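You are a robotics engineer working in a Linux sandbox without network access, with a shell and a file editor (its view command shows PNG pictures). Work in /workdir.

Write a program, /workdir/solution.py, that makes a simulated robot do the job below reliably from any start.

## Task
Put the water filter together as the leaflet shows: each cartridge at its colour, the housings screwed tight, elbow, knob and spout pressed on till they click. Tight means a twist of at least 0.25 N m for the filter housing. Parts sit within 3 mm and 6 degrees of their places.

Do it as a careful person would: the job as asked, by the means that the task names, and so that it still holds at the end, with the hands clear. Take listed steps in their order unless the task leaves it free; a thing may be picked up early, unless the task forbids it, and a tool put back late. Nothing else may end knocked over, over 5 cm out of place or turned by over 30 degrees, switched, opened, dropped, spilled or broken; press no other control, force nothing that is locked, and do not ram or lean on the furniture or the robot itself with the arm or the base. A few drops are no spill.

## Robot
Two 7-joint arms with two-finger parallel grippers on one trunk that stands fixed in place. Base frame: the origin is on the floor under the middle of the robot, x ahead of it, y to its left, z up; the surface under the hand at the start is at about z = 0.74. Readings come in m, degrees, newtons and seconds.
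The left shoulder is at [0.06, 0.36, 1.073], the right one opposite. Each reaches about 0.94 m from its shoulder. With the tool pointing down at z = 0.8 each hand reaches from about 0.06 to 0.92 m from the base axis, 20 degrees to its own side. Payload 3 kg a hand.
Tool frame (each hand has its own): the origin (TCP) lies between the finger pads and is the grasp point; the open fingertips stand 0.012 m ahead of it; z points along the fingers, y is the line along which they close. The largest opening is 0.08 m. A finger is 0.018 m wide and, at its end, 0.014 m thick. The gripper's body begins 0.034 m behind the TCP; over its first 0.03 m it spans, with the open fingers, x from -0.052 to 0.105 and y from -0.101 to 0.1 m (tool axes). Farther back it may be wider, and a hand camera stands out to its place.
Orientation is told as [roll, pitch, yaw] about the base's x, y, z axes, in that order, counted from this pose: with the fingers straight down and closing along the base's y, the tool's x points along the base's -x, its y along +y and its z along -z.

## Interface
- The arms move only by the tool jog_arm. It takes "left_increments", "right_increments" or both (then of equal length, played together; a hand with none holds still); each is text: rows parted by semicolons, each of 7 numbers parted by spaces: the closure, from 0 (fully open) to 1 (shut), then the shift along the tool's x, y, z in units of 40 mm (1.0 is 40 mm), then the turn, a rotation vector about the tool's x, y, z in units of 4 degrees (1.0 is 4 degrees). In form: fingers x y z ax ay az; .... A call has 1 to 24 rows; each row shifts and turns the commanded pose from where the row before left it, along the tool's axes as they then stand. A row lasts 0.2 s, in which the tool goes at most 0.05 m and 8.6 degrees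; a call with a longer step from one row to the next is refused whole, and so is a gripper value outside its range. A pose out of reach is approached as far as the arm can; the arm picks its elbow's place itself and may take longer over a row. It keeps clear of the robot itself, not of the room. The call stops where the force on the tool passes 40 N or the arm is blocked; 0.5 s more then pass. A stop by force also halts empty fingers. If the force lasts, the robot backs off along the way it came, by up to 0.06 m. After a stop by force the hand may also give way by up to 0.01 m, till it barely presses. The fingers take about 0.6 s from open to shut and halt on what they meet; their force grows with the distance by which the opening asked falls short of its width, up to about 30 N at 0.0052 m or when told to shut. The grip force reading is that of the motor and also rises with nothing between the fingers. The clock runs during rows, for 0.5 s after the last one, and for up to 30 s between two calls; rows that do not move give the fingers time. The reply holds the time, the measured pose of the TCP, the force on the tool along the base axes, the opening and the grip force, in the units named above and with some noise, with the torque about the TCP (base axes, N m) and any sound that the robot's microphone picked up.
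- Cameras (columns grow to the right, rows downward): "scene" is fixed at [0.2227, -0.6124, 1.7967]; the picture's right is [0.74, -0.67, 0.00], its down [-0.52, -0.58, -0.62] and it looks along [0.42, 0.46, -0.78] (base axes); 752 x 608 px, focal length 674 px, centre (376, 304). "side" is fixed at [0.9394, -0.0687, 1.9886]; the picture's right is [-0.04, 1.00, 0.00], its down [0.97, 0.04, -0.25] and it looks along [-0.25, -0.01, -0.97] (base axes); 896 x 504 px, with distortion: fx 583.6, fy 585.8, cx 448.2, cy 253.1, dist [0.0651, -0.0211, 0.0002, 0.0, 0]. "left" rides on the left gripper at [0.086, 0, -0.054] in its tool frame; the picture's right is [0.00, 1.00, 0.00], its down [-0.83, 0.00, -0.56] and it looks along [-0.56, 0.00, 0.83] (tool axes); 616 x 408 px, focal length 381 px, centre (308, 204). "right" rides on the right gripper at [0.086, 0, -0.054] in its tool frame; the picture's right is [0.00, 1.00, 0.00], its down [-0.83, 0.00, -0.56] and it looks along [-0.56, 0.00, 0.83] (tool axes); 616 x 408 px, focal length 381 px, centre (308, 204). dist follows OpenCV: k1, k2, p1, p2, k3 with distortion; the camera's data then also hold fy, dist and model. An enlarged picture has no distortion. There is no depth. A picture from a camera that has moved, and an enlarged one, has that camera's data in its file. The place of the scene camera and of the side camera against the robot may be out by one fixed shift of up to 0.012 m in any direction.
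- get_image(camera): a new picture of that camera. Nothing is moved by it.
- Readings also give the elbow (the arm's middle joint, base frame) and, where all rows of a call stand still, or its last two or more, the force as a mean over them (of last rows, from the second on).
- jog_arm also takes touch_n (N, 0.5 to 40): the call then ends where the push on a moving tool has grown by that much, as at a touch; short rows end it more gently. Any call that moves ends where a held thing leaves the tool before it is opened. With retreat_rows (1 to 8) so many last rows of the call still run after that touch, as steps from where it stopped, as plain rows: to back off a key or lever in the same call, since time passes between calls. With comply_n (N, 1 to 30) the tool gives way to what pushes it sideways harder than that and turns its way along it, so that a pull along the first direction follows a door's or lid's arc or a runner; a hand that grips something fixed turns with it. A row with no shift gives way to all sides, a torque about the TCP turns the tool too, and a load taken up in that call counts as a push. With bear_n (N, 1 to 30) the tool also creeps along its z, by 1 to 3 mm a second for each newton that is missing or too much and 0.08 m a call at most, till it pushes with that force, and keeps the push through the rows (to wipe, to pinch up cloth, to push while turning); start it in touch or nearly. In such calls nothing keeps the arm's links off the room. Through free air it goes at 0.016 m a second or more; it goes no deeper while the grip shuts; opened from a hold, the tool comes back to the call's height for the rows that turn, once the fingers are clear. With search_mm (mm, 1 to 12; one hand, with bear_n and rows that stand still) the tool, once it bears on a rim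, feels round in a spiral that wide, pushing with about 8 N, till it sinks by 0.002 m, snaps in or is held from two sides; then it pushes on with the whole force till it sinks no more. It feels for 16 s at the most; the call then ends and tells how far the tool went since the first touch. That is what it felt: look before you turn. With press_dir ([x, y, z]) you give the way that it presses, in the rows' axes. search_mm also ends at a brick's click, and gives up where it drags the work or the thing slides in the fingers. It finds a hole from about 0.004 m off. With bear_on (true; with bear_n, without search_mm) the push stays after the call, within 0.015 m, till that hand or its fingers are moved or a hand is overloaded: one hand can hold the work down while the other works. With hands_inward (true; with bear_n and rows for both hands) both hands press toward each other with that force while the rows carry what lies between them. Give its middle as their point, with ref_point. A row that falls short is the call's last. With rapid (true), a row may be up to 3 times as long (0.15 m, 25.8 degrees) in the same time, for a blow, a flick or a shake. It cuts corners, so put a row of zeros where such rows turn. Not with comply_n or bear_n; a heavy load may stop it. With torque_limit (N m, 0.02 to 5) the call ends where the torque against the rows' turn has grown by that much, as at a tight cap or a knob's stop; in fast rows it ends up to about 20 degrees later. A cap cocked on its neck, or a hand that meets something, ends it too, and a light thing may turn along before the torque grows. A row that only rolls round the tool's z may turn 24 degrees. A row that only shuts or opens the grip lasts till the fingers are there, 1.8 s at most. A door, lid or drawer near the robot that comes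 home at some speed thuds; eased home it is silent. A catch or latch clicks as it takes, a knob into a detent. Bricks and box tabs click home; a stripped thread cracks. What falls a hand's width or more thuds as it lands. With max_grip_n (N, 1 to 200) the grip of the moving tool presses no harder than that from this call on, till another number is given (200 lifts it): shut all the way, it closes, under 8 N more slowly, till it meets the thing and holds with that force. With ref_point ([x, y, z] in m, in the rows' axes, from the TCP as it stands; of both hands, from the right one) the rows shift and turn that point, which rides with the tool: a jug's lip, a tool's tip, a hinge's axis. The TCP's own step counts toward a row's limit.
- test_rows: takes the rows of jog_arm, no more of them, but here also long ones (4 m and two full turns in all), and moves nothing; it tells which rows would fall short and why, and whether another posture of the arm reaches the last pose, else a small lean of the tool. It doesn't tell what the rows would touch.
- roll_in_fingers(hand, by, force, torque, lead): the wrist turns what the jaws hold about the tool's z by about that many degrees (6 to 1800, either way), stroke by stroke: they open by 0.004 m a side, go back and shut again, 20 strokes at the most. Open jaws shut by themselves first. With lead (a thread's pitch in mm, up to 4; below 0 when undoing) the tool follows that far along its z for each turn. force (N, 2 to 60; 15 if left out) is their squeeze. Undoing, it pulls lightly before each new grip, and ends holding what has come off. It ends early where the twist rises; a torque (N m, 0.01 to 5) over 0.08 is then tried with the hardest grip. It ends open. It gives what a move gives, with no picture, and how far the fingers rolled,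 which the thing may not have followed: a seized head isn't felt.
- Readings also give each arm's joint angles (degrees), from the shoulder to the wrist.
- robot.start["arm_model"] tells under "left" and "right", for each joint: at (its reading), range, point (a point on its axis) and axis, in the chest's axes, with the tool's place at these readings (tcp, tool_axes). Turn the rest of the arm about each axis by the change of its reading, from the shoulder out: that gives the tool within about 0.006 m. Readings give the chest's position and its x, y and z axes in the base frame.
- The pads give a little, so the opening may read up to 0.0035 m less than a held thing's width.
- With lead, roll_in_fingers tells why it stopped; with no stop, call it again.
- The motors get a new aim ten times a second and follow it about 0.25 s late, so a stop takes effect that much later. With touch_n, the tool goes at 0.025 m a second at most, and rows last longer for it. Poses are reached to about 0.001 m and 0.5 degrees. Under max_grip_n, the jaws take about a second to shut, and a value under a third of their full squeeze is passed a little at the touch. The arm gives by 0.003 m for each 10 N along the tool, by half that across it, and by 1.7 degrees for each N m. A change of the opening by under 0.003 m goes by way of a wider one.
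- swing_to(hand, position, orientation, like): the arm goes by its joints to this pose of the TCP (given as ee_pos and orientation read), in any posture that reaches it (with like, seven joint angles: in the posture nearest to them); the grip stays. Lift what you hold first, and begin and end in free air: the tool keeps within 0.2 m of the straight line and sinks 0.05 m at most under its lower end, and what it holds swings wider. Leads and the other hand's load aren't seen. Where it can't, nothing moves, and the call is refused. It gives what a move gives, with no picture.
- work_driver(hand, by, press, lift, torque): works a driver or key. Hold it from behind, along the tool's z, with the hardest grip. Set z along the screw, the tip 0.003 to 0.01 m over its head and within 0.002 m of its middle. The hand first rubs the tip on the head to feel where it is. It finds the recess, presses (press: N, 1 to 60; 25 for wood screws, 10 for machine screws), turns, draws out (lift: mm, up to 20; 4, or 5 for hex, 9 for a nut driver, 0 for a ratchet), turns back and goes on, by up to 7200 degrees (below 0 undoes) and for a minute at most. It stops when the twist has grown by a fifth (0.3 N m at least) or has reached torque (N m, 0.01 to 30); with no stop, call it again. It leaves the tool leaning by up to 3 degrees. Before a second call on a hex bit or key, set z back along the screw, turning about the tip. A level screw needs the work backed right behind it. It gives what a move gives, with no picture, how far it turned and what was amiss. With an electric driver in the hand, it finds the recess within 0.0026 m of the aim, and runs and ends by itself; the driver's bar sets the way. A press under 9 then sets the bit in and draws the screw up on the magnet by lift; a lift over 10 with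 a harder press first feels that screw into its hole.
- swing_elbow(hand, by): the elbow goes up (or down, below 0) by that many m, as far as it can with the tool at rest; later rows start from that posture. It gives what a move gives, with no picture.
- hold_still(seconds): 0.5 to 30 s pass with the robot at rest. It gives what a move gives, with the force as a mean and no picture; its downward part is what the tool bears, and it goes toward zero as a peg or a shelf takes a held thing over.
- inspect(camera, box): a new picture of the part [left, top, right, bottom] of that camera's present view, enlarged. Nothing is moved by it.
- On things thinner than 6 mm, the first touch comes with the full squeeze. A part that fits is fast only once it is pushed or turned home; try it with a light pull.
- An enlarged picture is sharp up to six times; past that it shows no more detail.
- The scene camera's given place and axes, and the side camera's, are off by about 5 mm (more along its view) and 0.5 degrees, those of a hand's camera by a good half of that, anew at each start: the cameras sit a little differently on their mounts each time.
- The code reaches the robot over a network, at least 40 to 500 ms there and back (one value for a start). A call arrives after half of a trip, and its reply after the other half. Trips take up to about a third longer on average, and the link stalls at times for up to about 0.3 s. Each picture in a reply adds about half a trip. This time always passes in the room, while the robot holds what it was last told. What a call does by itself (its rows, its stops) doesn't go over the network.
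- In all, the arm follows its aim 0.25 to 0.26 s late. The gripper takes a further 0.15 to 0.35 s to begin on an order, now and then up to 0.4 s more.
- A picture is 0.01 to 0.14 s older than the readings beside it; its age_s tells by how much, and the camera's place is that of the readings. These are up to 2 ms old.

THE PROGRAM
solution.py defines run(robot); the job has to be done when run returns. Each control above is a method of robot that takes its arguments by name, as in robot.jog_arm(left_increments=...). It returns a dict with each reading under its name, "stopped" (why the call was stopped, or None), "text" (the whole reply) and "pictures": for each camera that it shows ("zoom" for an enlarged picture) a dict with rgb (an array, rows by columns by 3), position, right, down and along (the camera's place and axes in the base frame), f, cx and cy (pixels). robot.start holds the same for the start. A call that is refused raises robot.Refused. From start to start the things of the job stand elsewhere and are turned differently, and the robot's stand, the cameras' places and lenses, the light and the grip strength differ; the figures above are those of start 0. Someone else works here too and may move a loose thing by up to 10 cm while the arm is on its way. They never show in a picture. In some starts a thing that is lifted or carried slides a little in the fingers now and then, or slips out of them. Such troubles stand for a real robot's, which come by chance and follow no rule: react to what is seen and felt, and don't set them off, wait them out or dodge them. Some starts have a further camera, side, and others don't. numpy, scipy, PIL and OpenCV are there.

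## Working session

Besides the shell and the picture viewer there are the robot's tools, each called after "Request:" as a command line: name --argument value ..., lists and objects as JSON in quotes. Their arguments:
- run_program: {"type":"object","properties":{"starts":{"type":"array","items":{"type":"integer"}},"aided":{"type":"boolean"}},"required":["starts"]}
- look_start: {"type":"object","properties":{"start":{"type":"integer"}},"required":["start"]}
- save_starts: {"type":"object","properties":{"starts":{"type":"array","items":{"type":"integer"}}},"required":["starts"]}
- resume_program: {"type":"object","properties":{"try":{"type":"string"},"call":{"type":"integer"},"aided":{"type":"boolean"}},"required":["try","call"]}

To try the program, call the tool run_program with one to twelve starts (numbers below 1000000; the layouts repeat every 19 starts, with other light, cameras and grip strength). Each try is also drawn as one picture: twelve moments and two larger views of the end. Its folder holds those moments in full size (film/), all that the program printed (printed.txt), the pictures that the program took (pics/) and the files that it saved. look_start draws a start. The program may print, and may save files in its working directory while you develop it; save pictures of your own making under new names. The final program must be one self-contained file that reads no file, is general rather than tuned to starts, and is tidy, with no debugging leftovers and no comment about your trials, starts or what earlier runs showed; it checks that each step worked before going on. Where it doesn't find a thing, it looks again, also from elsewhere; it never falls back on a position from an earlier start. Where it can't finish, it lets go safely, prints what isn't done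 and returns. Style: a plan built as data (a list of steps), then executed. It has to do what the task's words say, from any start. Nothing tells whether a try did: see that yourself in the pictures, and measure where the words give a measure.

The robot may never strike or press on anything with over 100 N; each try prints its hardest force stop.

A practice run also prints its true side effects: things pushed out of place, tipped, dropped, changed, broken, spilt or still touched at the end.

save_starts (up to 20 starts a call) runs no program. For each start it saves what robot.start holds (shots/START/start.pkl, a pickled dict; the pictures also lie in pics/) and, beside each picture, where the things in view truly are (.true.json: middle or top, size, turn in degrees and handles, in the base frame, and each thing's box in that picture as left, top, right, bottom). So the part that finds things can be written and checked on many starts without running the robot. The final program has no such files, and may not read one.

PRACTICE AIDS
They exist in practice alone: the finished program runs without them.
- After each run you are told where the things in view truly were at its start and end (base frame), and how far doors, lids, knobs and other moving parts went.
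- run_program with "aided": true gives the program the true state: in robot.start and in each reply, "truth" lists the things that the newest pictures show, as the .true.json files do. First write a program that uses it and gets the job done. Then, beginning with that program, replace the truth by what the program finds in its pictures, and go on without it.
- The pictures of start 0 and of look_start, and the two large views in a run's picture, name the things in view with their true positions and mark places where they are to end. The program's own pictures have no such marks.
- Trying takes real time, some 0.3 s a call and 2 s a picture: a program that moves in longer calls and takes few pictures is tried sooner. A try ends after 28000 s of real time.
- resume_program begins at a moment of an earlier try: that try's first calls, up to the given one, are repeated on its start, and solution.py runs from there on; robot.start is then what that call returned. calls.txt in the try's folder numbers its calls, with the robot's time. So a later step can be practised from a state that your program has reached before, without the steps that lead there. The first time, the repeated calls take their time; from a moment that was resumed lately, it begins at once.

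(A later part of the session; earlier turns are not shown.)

```bash
cd /workdir; ls; wc -l src/*; cat src/10_geometry.py src/20_shapes.py src/30_arm.py
```

```text
build.sh
data
dev
ex.py
exlib.py
mont.py
pics
runs
shots
solution.py
src
start0
tr.py
view
  207 src/10_geometry.py
  252 src/20_shapes.py
  206 src/30_arm.py
  283 src/40_vision.py
   41 src/50_plan.py
  171 src/60_scene.py
  269 src/70_planner.py
  169 src/80_worker.py
  284 src/85_fitter.py
 1882 total
"""Puts the water filter together as its leaflet shows.

Everything is found with the two hand cameras, by fitting the outlines of the parts' known shapes.
PLAN lists the leaflet's steps.  Each step is repeated until the part is seen (and, where the task
asks for it, felt) to be home: find it, choose a hand and a grasp, carry it, fit it, check it.
A part that cannot go home in one move is first stood upright on a free spot.

Poses are 4 x 4 matrices in the robot's base frame, in metres; shapes are written in millimetres.
"""
from dataclasses import dataclass
from functools import cache, cached_property

import cv2
import numpy as np
from scipy.linalg import block_diag
from scipy.spatial.transform import Rotation

MM = 1e-3
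TABLE = 0.74
X, Y, Z = np.eye(3)
POINTING_DOWN = np.diag([-1.0, 1.0, -1.0, 1.0])


class Trouble(Exception):
    """A move or a check went wrong; the step may be tried again."""


# ---------------------------------------------------------------------------------------- geometry

def norm(v):
    return np.linalg.norm(v, axis=-1)


def unit(v):
    v = np.asarray(v, float)
    return v / (norm(v)[..., None] + 1e-12)


def dot(a, b):
    return np.einsum("...i,...i->...", a, b)


def frame(position=(0, 0, 0), axes=np.eye(3)):
    position, axes = np.asarray(position, float), np.asarray(axes, float)
    pose = np.zeros(np.broadcast_shapes(position.shape[:-1], axes.shape[:-2]) + (4, 4))
    pose[..., :3, :3], pose[..., :3, 3], pose[..., 3, 3] = axes, position, 1
    return pose


def spin(vector):
    """The turn by a rotation vector in radians."""
    vector = np.asarray(vector, float)
    axes = Rotation.from_rotvec(vector.reshape(-1, 3)).as_matrix()
    return frame(axes=axes.reshape(vector.shape + (3,)))


def turn(axis, degrees):
    return spin(np.radians(np.asarray(degrees, float))[..., None] * axis)


def turn_vector(pose):
    axes = pose[..., :3, :3]
    return Rotation.from_matrix(axes.reshape(-1, 3, 3)).as_rotvec().reshape(axes.shape[:-1])


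def inverse(pose):
    axes = np.swapaxes(pose[..., :3, :3], -1, -2)
    return frame(-(axes @ pose[..., :3, 3:])[..., 0], axes)


def origin(pose):
    return pose[..., :3, 3]


def rotated(pose, vectors):
    return np.asarray(vectors, float) @ np.swapaxes(pose[..., :3, :3], -1, -2)


def placed(pose, points):
    points = np.asarray(points, float)
    return rotated(pose, points) + (origin(pose)[..., None, :] if points.ndim > 1 else origin(pose))


def moved(pose, by):
    return frame(by) @ pose


def about(point, rotation):
    return frame(point) @ rotation @ frame(-np.asarray(point))


def blend(a, b, share):
    share = np.asarray(share, float)[..., None]
    axes = (spin(share * turn_vector(b @ inverse(a))) @ a)[..., :3, :3]
    return frame(origin(a) + share * (origin(b) - origin(a)), axes)


def apart(a, b):
    """How far two poses differ, in metres and in degrees."""
    return norm(origin(a) - origin(b)), np.degrees(norm(turn_vector(a @ inverse(b))))


def angle(a, b):
    return np.degrees(np.arccos(np.clip(dot(unit(a), unit(b)), -1, 1)))


def wrapped(degrees):
    return (degrees + 180) % 360 - 180


def heading(pose):
    return np.degrees(np.arctan2(pose[..., 1, 0] - pose[..., 0, 1], pose[..., 0, 0] + pose[..., 1, 1]))


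def tilt(pose):
    return angle(pose[..., :3, 2], Z)


def grid(*ranges):
    return np.stack(np.meshgrid(*ranges, indexing="ij"), -1).reshape(-1, len(ranges))


class Solids:
    """Rods (end, end, radius, bore) and boxes (pose, half sizes)."""

    def __init__(self, rods=(), boxes=()):
        self.rods, self.boxes = list(rods), list(boxes)

    def __add__(self, other):
        return Solids(self.rods + other.rods, self.boxes + other.boxes)

    def at(self, pose):
        return Solids([(placed(pose, a), placed(pose, b), *radii) for a, b, *radii in self.rods],
                      [(pose @ box, half) for box, half in self.boxes])

    def distance(self, points, horizon=0.1):
        """Signed distance from each point to the nearest solid, up to the horizon."""
        flat = np.ascontiguousarray(points.reshape(-1, 3).T, np.float32)
        nearest = np.full(flat.shape[1], horizon, np.float32)
        if not flat.size:
            return nearest.reshape(points.shape[:-1])
        low, high = flat.min(1) - horizon, flat.max(1) + horizon
        for a, b, radius, bore in self.rods:
            if (np.minimum(a, b) - radius > high).any() or (np.maximum(a, b) + radius < low).any():
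                continue
            offset = flat - np.float32((a + b) / 2)[:, None]
            along = np.float32(unit(b - a)) @ offset
            side = np.sqrt(np.maximum(np.einsum("ij,ij->j", offset, offset) - along ** 2, 0)) - np.float32(radius)
            if bore:
                side = np.maximum(side, np.float32(bore - radius) - side)
            end = np.abs(along) - np.float32(norm(b - a) / 2)
            outside = np.sqrt(np.maximum(side, 0) ** 2 + np.maximum(end, 0) ** 2)
            np.minimum(nearest, outside + np.minimum(np.maximum(side, end), 0), out=nearest)
        for box, half in self.boxes:
            span = np.abs(box[:3, :3]) @ half
            if (origin(box) - span > high).any() or (origin(box) + span < low).any():
                continue
            over = np.abs(np.float32(box[:3, :3].T) @ (flat - np.float32(origin(box))[:, None]))
            over -= np.float32(half)[:, None]
            inside = np.minimum(over.max(0), 0)
            np.maximum(over, 0, out=over)
            np.minimum(nearest, np.sqrt(np.einsum("ij,ij->j", over, over)) + inside, out=nearest)
        return nearest.reshape(points.shape[:-1])

    @cached_property
    def bounds(self):
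        """A ball around each rod: centres and radii."""
        ends = np.array([rod[:2] for rod in self.rods]).reshape(-1, 2, 3)
        return ends.mean(1), np.hypot(norm(ends[:, 1] - ends[:, 0]) / 2, [rod[2] for rod in self.rods])

    def hide(self, points, eye, grow=-0.4 * MM):
        """Which of the points lie behind a solid, seen from the eye."""
        rays, hidden = eye - points, np.zeros(len(points), bool)
        centres, radii = self.bounds
        sights = unit(rays)
        offsets = eye - centres
        misses = dot(offsets, offsets) - (np.maximum(sights @ offsets.T, 0) ** 2).max(0, initial=0)
        for index in np.flatnonzero(misses < radii ** 2):
            a, b, radius, bore = self.rods[index]
            axis, offset = unit(b - a), points - a
            height, rise = offset @ axis, rays @ axis + 1e-12
            across = dot(rays, rays) - rise ** 2 + 1e-12
            mixed = dot(offset, rays) - height * rise
            root = mixed ** 2 - across * (dot(offset, offset) - height ** 2)
            width, hollow = (np.sqrt(np.maximum(root + across * r ** 2, 0)) for r in (radius + grow, bore and bore - grow))
            ends = (-grow - height) / rise, (norm(b - a) + grow - height) / rise
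            for near, far in (-width, -hollow), (hollow, width):
                enter = np.maximum((near - mixed) / across, np.minimum(*ends))
                leave = np.minimum((far - mixed) / across, np.maximum(*ends))
                hidden |= np.maximum(enter, 0) < np.minimum(leave, 1)
        for box, half in self.boxes:
            offset, step = (points - origin(box)) @ box[:3, :3], rays @ box[:3, :3] + 1e-12
            faces = (-half - grow - offset) / step, (half + grow - offset) / step
            enter, leave = np.minimum(*faces).max(-1), np.maximum(*faces).min(-1)
            hidden |= np.maximum(enter, 0) < np.minimum(leave, 1)
        return hidden


def block(xs, ys, zs, pose=np.eye(4)):
    """A box between the given bounds in millimetres."""
    bounds = np.array([xs, ys, zs], float) * MM
    return pose @ frame(bounds.mean(1)), np.abs(bounds[:, 1] - bounds[:, 0]) / 2


def rod(a, b, radius, bore=0):
    """A rod from its measures in millimetres."""
    return np.array(a) * MM, np.array(b) * MM, radius * MM, bore * MM


# ------------------------------------------------------------------------------------------ shapes

LEANS = np.array([-90, -75, -60, -45, -30, -20, -10, 0, 10, 20, 30, 45, 60, 75, 90])
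AZIMUTHS = np.arange(0, 360, 10)


@dataclass(frozen=True)
class Pinch:
    """Where the pads meet a part (mm): height on its axis, width, how near the fingertips, how far aside."""
    height: float
    width: float
    depth: float
    cost: float = 0
    aside: float = 0
    azimuths: tuple = tuple(AZIMUTHS)

    def grasps(self):
        """The tool's poses in the part's frame, for every lean and azimuth."""
        leaning = frame([0, self.aside * MM, self.height * MM]) @ turn(Y, -LEANS) @ POINTING_DOWN
        return turn(Z, AZIMUTHS) @ (leaning @ frame([0, 0, -self.depth * MM]))[:, None]


class Shape:
    """A rigid thing: its sampled edges, coloured spots and solids, how it may rest and be pinched.

    Twins are turns that leave it looking nearly the same.
    """

    def __init__(self, name, spacing=3.5):
        self.name, self.spacing = name, spacing
        self.edges = np.zeros((0, 7))
        self.spots, self.colours = np.zeros((0, 3)), []
        self.solids, self.opaque = Solids(), Solids()
        self.rests = []
        self.twins = [np.eye(4)]
        self.pinches = []

    def add_edges(self, points, tangents, radius=0):
        rows = np.column_stack([points * MM, unit(tangents + 0 * points), np.full(len(points), radius * MM)])
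        self.edges = np.vstack([self.edges, rows])

    def line(self, a, b, radius=0, density=1):
        a, b = np.array([a, b], float)
        count = max(round(density * norm(b - a) / self.spacing), 2)
        self.add_edges(a + (b - a) * (np.arange(count)[:, None] + 0.5) / count, b - a, radius)

    def polygon(self, *corners):
        for a, b in zip(corners, corners[1:] + corners[:1]):
            self.line(a, b)

    def circle(self, centre, radius, axis=Z):
        count = int(np.clip(2 * np.pi * radius / self.spacing, 12, 36))
        spokes = rotated(turn(axis, np.arange(count) * 360 / count), Y)
        self.add_edges(centre + radius * spokes, np.cross(axis, spokes))

    def tube(self, a, b, radius, bore=0, clear=False):
        for side in radius, -radius:
            self.line(a, b, side, density=0.4 if clear else 1)
        for solids in [self.solids] + [self.opaque] * (not clear):
            solids.rods.append(rod(a, b, radius, bore))

    def drum(self, bottom, top, radius, bore=0, at=(0, 0)):
        self.tube((*at, bottom), (*at, top), radius, bore)
        for height in bottom, top:
            for edge in filter(None, (radius, bore)):
                self.circle((*at, height), edge)

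    def paint(self, colour, *points):
        self.spots = np.vstack([self.spots, np.array(points) * MM])
        self.colours += [colour] * len(points)

    def may_rest(self, headings=(0,), lean=0, roll=0, floor=4):
        attitude = turn(Y, lean) @ turn(Z, roll)
        lowest = min([min(a[2], b[2]) - r * norm(unit(b - a)[:2]) for a, b, r, _ in self.solids.at(attitude).rods
                      if not self.solids.boxes], default=0)
        middle = rotated(attitude, self.middle)
        attitude = moved(attitude, [-middle[0], -middle[1], TABLE + floor * MM - lowest])
        self.rests.append(turn(Z, headings) @ attitude)

    @cached_property
    def middle(self):
        return (self.edges[:, :3].min(0) + self.edges[:, :3].max(0)) / 2

    @cached_property
    def skin(self):
        """A cloud of points on the surface."""
        points = np.vstack([self.outline(np.eye(4), 10 * side)[0] for side in (X, Y)])
        return np.pad(points[np.unique(np.round(points / 0.007), axis=0, return_index=True)[1]], [(0, 0), (0, 1)])

    @property
    def upside_down(self):
        return about(self.middle, turn(X, 180))

    def outline(self, pose, eye):
        """Points and tangents of the edges and silhouettes, as seen from the eye."""
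        points, tangents = placed(pose, self.edges[:, :3]), rotated(pose, self.edges[:, 3:6])
        radii = self.edges[:, 6:]
        sight = eye - points
        sight -= tangents * dot(sight, tangents)[:, None]
        sine = np.minimum(np.abs(radii) / (norm(sight)[:, None] + 1e-9), 1)
        sight = unit(sight)
        points = points + radii * np.sqrt(1 - sine ** 2) * np.cross(tangents, sight) + np.abs(radii) * sine * sight
        return points, tangents


def all_round(step):
    return np.arange(0, 360, step)


BOARD, PEDESTAL, DECK = 8, 18, 34
NECKS = {"white": (28, 85), "black": (28, 0), "blue": (28, -85)}
PORT, STEM, POST = (-40, 100), (-40, 0), (-40, -100)


def base_shape():
    shape = Shape("base")
    shape.solids.boxes.append(block((-67.5, 67.5), (-135, 135), (0, DECK)))
    for colour, (x, y) in NECKS.items():
        shape.polygon((-15.5, y - 15, DECK), (-4.5, y - 15, DECK), (-4.5, y + 15, DECK), (-15.5, y + 15, DECK))
        shape.paint(colour, (-10, y - 8, DECK), (-10, y + 8, DECK))
        shape.tube((x, y, DECK), (x, y, 53), 22.75, 19.15)
        shape.tube((x, y, DECK), (x, y, 52), 4.5)
        for height, radius in (53, 22.45), (53, 19.15), (52, 4.5):
            shape.circle((x, y, height), radius)
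    shape.drum(DECK, 49, 11, 7.4, PORT)
    shape.drum(DECK, 37.5, 9, at=STEM)
    for place, bottom, top, radius in (STEM, 37.5, 54, 4), (POST, DECK, 56, 6):
        shape.tube((*place, bottom), (*place, top), radius)
        shape.circle((*place, top - 0.5), radius - 0.5)
    shape.may_rest(np.arange(-30, 31, 3), floor=0)
    return shape


def board_shape(*fixtures):
    shape = Shape("board", spacing=12)
    shape.solids = Solids([rod((x, y, BOARD), (x, y, top), radius) for x, y, top, radius in fixtures],
                          [block((-150, 150), (-122.5, 122.5), (0, BOARD))])
    shape.polygon(*[(150 * x, 122.5 * y, BOARD) for x, y in ((-1, -1), (1, -1), (1, 1), (-1, 1))])
    shape.paint("wood", *grid([-135, 0, 135], [-110, 0, 110], [BOARD]))
    shape.may_rest(np.arange(-30, 31, 2), floor=0)
    return shape


def leaflet_shape():
    """The leaflet on its stand, from the middle of its lower edge; the wall is right behind it."""
    shape = Shape("leaflet", spacing=12)
    shape.solids.boxes += [block((0, 300), (-211, 211), (-5, 0), turn(Y, -60.3)),
                           block((150, 190), (-211, 211), (0, 262))]
    shape.solids.rods.append(rod((3, -208, 4), (3, 208, 4), 8))
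    shape.polygon((0, -210, 3), (148, -210, 262), (148, 210, 262), (0, 210, 3))
    shape.paint("white", *grid([12], [-195, 0, 195], [24]))
    return shape


def ring_shape():
    shape = Shape("ring")
    shape.drum(0, 4.7, 28, 23.4)
    for start, radius, height in (0, 24.4, 1), (15, 27, 3.7), (30, 27, 1), (45, 24.4, 3.7):
        shape.paint("red", *rotated(turn(Z, start + all_round(60)), [radius, 0, height]))
    for floor in 4, PEDESTAL, DECK:
        shape.may_rest(floor=floor)
    shape.pinches = [Pinch(2.4, 56, 7), Pinch(2.4, 56, 10.7, cost=0.8)]
    return shape


def cartridge_shape(colour):
    shape = Shape(f"{colour} cartridge")
    shape.drum(0, 7, 17.8)
    shape.tube((0, 0, 7), (0, 0, 88), 17.15)
    shape.drum(88, 95, 17.8)
    shape.circle((0, 0, 0), 6.3)
    shape.circle((0, 0, 95), 6.3)
    shape.paint(colour, *grid([-8, 8], [-8, 8], [9, 47, 86]))
    shape.may_rest()
    shape.may_rest(np.arange(0, 180, 9), lean=90)
    shape.may_rest(all_round(12), lean=60)
    shape.pinches = [Pinch(77, 34.5, 2), Pinch(55, 34.5, 3, cost=0.5)]
    return shape


def housing_shape():
    shape = Shape("housing")
    shape.drum(0, 16, 28, 23)
    shape.tube((0, 0, 16), (0, 0, 88), 27.3, 23, clear=True)
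    shape.drum(88, 107.5, 27.7)
    shape.paint("white", *grid([-14, 14], [-14, 14], [98]), (0, 0, 104), *rotated(turn(Z, all_round(90)), [25, 0, 8]))
    shape.may_rest()
    shape.may_rest(all_round(9), lean=90, floor=2)
    shape.twins.append(shape.upside_down)
    shape.pinches = [Pinch(98, 55.4, 2), Pinch(72, 54.6, 3, cost=0.5)]
    return shape


def strainer_shape():
    shape = Shape("strainer", spacing=2.5)
    shape.drum(0, 28, 6.5)
    shape.paint("brass", (0, 0, 6), (0, 0, 13), (0, 0, 20), (0, 0, 26))
    shape.may_rest()
    shape.may_rest(np.arange(0, 180, 20), lean=90)
    shape.pinches = [Pinch(23, 13, 7), Pinch(21, 13, 11, cost=0.8)]
    return shape


def elbow_shape():
    shape = Shape("elbow", spacing=3)
    shape.drum(0, 40.5, 15)
    for solids in shape.solids, shape.opaque:
        solids.rods.append(rod((0, 0, 40.5), (0, 0, 43), 12.5))
    shape.tube((14, 0, 35.5), (27, 0, 35.5), 7)
    shape.tube((27, 0, 35.5), (31, 0, 35.5), 7.5)
    shape.circle((27, 0, 35.5), 7.5, X)
    shape.circle((31, 0, 35.5), 7.5, X)
    shape.paint("white", (0, 0, 12), (0, 0, 25), (0, 0, 38), (18, 0, 35.5))
    shape.paint("blue", (29.5, -3, 35.5), (29.5, 3, 35.5))
    shape.may_rest(all_round(15))
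    for roll in -70, 70, 180:
        shape.may_rest(all_round(15), lean=90, roll=roll, floor=0)
    shape.twins = list(turn(Z, all_round(30)))
    shape.pinches = [Pinch(28, 30, 3), Pinch(14, 30, 5, cost=0.4),
                     Pinch(35.5, 46, 4, cost=0.6, aside=8, azimuths=(270,)),
                     Pinch(35.5, 46, 4, cost=0.6, aside=-8, azimuths=(90,))]
    return shape


def knob_shape():
    shape = Shape("knob", spacing=3)
    shape.drum(0, 23.5, 14.8)
    shape.paint("black", *grid([-7, 7], [-7, 7], [7, 18]))
    shape.may_rest()
    shape.may_rest(all_round(45), lean=30, floor=0)
    shape.may_rest(np.arange(0, 180, 30), lean=90)
    shape.pinches = [Pinch(15, 30, 4)]
    return shape


def spout_shape():
    shape = Shape("spout", spacing=4)
    shape.drum(0, 30, 13)
    bend = [(23 - 23 * np.cos(a), 0, 118 + 23 * np.sin(a)) for a in np.radians([0, 30, 60, 90])]
    path = [(0, 0, 34), *bend, *[(57 - x, 0, z) for x, _, z in bend[::-1]], (57, 0, 107)]
    for a, b in zip(path, path[1:]):
        shape.tube(a, b, 4.85)
    shape.circle(path[-1], 4.85)
    shape.paint("shiny", (0, 0, 8), (0, 0, 22), (0, 0, 55), (0, 0, 85), *path[1::2])
    shape.may_rest(all_round(12))
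    for roll in -90, 90:
        shape.may_rest(all_round(6), lean=92, roll=roll)
    shape.pinches = [Pinch(18, 26, 3), Pinch(50, 9.7, 3), Pinch(75, 9.7, 4.5, cost=0.2), Pinch(100, 9.7, 6.5, cost=0.8),
                     Pinch(119, 9.7, 4, cost=0.5, azimuths=(0, 180))]
    return shape

# -------------------------------------------------------------------------------------------- arms

FULL_OPENING = 0.08
FINGERTIP = 0.012
CAMERA_MOUNT = frame([0.086, 0, -0.054], np.array([[0, 1, 0], [-0.8272, 0, -0.5619], [-0.5619, 0, 0.8272]]).T)


def balls(radius, xs, ys, zs):
    centres = grid(xs, ys, zs)
    return np.column_stack([centres, np.full(len(centres), radius)]) * MM


FINGER = np.vstack([balls(3, [-6, 0, 6], [3, 11], [9]), balls(5, [-4.5, 4.5], [5, 9.5], [2.5, -5]),
                    balls(8, [-3, 3], [14], [-14]), balls(8, [-3, 3], [18], [-24])])
PALM = np.vstack([balls(17, [-3, 3], np.linspace(-85, 85, 13), [-51]),
                  balls(30, [0], np.linspace(-78, 78, 7), [-82]),
                  balls(32, [0], [-80, -45, 45, 75], [-118]),
                  balls(8, [-46, -34], [-10, 0, 10], [-46]), balls(9, [-45], [-9, 9], [-58, -70, -80]),
                  balls(20, [93], [0], [-64]), balls(11, [72], [0], [-76]), balls(11, [55], [0], [-86]),
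                  balls(12, [40], [0], [-94]), balls(52, [0], [0], [-140, -175]), balls(62, [0], [0], [-225])])


def finger_balls(opening):
    one = FINGER + [0, opening / 2, 0, 0]
    return np.vstack([one, one * [1, -1, 1, 1]])


def pad_points(opening):
    return balls(0, np.linspace(-8, 8, 5), [opening / 2 / MM], np.linspace(-8, 10, 5))


def gaps(solids, poses, cloud):
    """The least gap between the solids and a cloud of balls, for each of the cloud's poses."""
    return (solids.distance(placed(poses, cloud[:, :3])) - cloud[:, 3]).min(-1)


def lean_and_roll(tool):
    """Splits the tool's attitude into a roll about the vertical (degrees) and a lean after it."""
    attitude = tool @ POINTING_DOWN
    roll = heading(attitude)
    return turn_vector(attitude @ turn(Z, -roll)), roll


class Linkage:
    """Forward and inverse kinematics of one arm."""

    def __init__(self, model, chest):
        self.known = np.radians(model["at"])
        self.limits = np.radians(model["range"])
        self.points, self.axes = np.array(model["point"]) + chest, unit(model["axis"])
        self.tool = frame(np.array(model["tcp"]) + chest, unit(model["tool_axes"]).T)
        self.shoulder = self.points[0]
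        self.cross = np.array([np.cross(np.eye(3), axis) for axis in self.axes])
        self.limits += np.radians([[8, -8], [5, -5], [8, -8], [38, -8], [8, -8], [8, -8], [10, -10]])

    def forward(self, joints):
        """The tool's pose and the joints' points and axes."""
        change = (joints - self.known)[..., None, None]
        turns = np.eye(3) + np.sin(change) * self.cross + (1 - np.cos(change)) * (self.cross @ self.cross)
        links = frame(self.points - (turns @ self.points[..., None])[..., 0], turns)
        pose, points, axes = frame(np.zeros(joints.shape[:-1] + (3,))), [], []
        for i in range(7):
            pose = pose @ links[..., i, :, :]
            points.append(placed(pose, self.points[i]))
            axes.append(rotated(pose, self.axes[i]))
        return pose @ self.tool, np.stack(points, -2), np.stack(axes, -2)

    def natural(self, tools):
        """A plain, elbow-up posture near each pose."""
        wrist = placed(tools, [0, 0, -0.2]) - self.shoulder
        bearing = np.degrees(np.arctan2(wrist[:, 1], wrist[:, 0]))
        joints = np.tile([0.0, 15, 0, 110, 0, 55, 0], (len(tools), 1))
        joints[:, 0] = bearing * self.axes[0, 2]
        last = (lean_and_roll(tools)[1] - bearing) * np.sign(self.axes[6] @ self.tool[:3, 2] * -1)
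        middle = np.degrees(self.limits[6].mean())
        joints[:, 6] = middle + wrapped(last - middle)
        return np.radians(joints)

    def solve(self, tools, joints=None, rounds=30):
        """Joint angles for each pose, and which poses they reach."""
        joints = self.natural(tools) if joints is None else joints.copy()
        for i in range(rounds + 1):
            pose, points, axes = self.forward(joints)
            error = np.hstack([origin(tools) - origin(pose), 0.3 * turn_vector(tools @ inverse(pose))])
            if i == rounds:
                return joints, norm(error) < 0.7 * MM
            jacobian = np.concatenate([np.cross(axes, origin(pose)[:, None] - points), 0.3 * axes], -1)
            jacobian *= np.where((joints <= self.limits[:, 0]) | (joints >= self.limits[:, 1]), 0.3, 1)[..., None]
            relax = -joints * [0, 0, 0.2, 0, 0, 0, 0] * (i < rounds - 12)
            error -= (relax[:, None] @ jacobian)[:, 0]
            normal = np.swapaxes(jacobian, 1, 2) @ jacobian + 3e-4 * np.eye(6)
            step = (jacobian @ np.linalg.solve(normal, error[..., None]))[..., 0] + relax
            step /= np.maximum(np.abs(step).max(1, keepdims=True) / 0.35, 1)
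            joints = np.clip(joints + step, *self.limits.T)

    def forearm_gap(self, joints, solids):
        points = self.forward(joints)[1]
        shares = np.array([0, 0.2, 0.4, 0.7])[:, None]
        centres = points[:, None, 5] * (1 - shares) + points[:, None, 3] * shares
        return (solids.distance(centres, 0.2) - [0.085, 0.09, 0.08, 0.07]).min(1)

    def strain(self, joints):
        """Grows for postures near a limit, a stretched elbow or a straight wrist."""
        degrees = np.degrees(joints)
        room = np.degrees(np.minimum(joints - self.limits[:, 0], self.limits[:, 1] - joints))
        return ((np.clip(1 - room / 18, 0, 1) ** 2).sum(1) + np.clip(1 - degrees[:, 5] / 25, 0, 1.5)
                + (degrees[:, 4] / 70) ** 2 + (degrees[:, 2] / 60) ** 2)


class Arm:
    """One arm: its readings, what it holds, and the calls that move it."""

    def __init__(self, robot, name, readings):
        self.robot, self.name, self.readings = robot, name, readings
        self.linkage = Linkage(robot.start["arm_model"][name], np.array(robot.start["chest position"]))
        self.side = np.sign(self.linkage.shoulder[1])
        self.home = frame(self.linkage.shoulder + [0.29, 0.04 * self.side, 0.05]) @ POINTING_DOWN
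        self.closure = 0.0
        self.mount, self.lens = CAMERA_MOUNT, np.eye(4)
        self.load, self.hold, self.heard = None, np.eye(4), ""

    def read(self, what):
        return np.array(self.readings[f"{self.name}_{what}"], float)

    @property
    def tool(self):
        axes = Rotation.from_euler("xyz", self.read("orientation"), degrees=True).as_matrix()
        return frame(self.read("ee_pos"), axes) @ POINTING_DOWN

    @property
    def opening(self):
        return float(self.read("grip_width"))

    @property
    def joints(self):
        return np.radians(self.read("joint angles"))

    def cloud(self):
        """Balls that fill the hand and its load, in the tool's frame."""
        hand = np.vstack([PALM, finger_balls(max(self.opening, (1 - self.closure) * FULL_OPENING))])
        if not self.load:
            return hand
        return np.vstack([hand, np.pad(placed(self.hold, self.load.shape.skin[:, :3]), [(0, 0), (0, 1)])])

    def rows(self, poses):
        """The jog rows, as text, that lead from where the tool is through the poses."""
        steps = inverse(np.array([self.tool, *poses[:-1]])) @ np.array(poses)
        numbers = np.column_stack([np.full(len(steps), self.closure),
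                                   origin(steps) / 0.04, np.degrees(turn_vector(steps)) / 4])
        return {f"{self.name}_increments": "; ".join(" ".join(f"{v:.5f}" for v in row) for row in numbers)}

    def play(self, poses, rest=0, **options):
        """Goes through the poses, one a row, and rests for some rows.  Returns why it stopped short, if it did."""
        poses = list(poses) + [poses[-1]] * rest
        for first in range(0, len(poses), 24):
            batch = poses[first:first + 24]
            reply = self.robot.jog_arm(**self.rows(batch), **options)
            self.readings.update(reply)
            self.heard += reply.get("heard") or ""
            shift, swivel = apart(self.tool, batch[-1])
            if reply["stopped"] or shift > 0.012 or swivel > 6:
                return reply["stopped"] or "fell short"
        return None

    def line(self, poses, stride=0.047, twist=8.2):
        """The way from where the tool is through the poses, cut into rows."""
        way = [self.tool]
        for pose in np.reshape(poses, (-1, 4, 4)):
            shift, swivel = apart(way[-1], pose)
            count = int(np.ceil(max(shift / stride, swivel / twist, 1)))
            way += list(blend(way[-1], pose, np.arange(1, count + 1) / count))
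        return way[1:]

    def go(self, poses, stride=0.047, rest=0, **options):
        return self.play(self.line(poses, stride), rest, **options)

    def shift(self, by, stride=0.012, rest=0, **options):
        return self.go(moved(self.tool, by), stride, rest, **options)

    def steer(self, goal, way, point=np.zeros(3), **options):
        """Goes along the way to the goal in short steps, each of which mends part of a riding point's offset."""
        count = int(np.ceil(max(abs(dot(placed(goal, point) - placed(self.tool, point), way)) / 0.0056, 1)))
        for left in range(count, 0, -1):
            now = placed(self.tool, point)
            error = placed(goal, point) - now
            ahead = dot(error, way) * way
            gain = np.interp(norm(error - ahead), [0.5 * MM, 2 * MM], [0.5, 0.85])
            level = about(now, spin(gain * turn_vector(goal @ inverse(self.tool)))) @ self.tool
            stopped = self.go(moved(level, ahead / left + gain * (error - ahead)), **options)
            if stopped:
                return stopped
        return None

    def grip(self, opening, **options):
        self.closure = float(np.clip(1 - opening / FULL_OPENING, 0, 1))
        return self.play([self.tool], **options)

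    def wait(self, seconds=0.5):
        self.readings.update(self.robot.hold_still(seconds=seconds))

    def swing(self, goal, joints):
        orientation = Rotation.from_matrix((goal @ POINTING_DOWN)[:3, :3]).as_euler("xyz", degrees=True)
        self.readings.update(self.robot.swing_to(hand=self.name, position=origin(goal).tolist(),
                                                 orientation=orientation.tolist(), like=np.degrees(joints).tolist()))
        return self.readings["stopped"]
```

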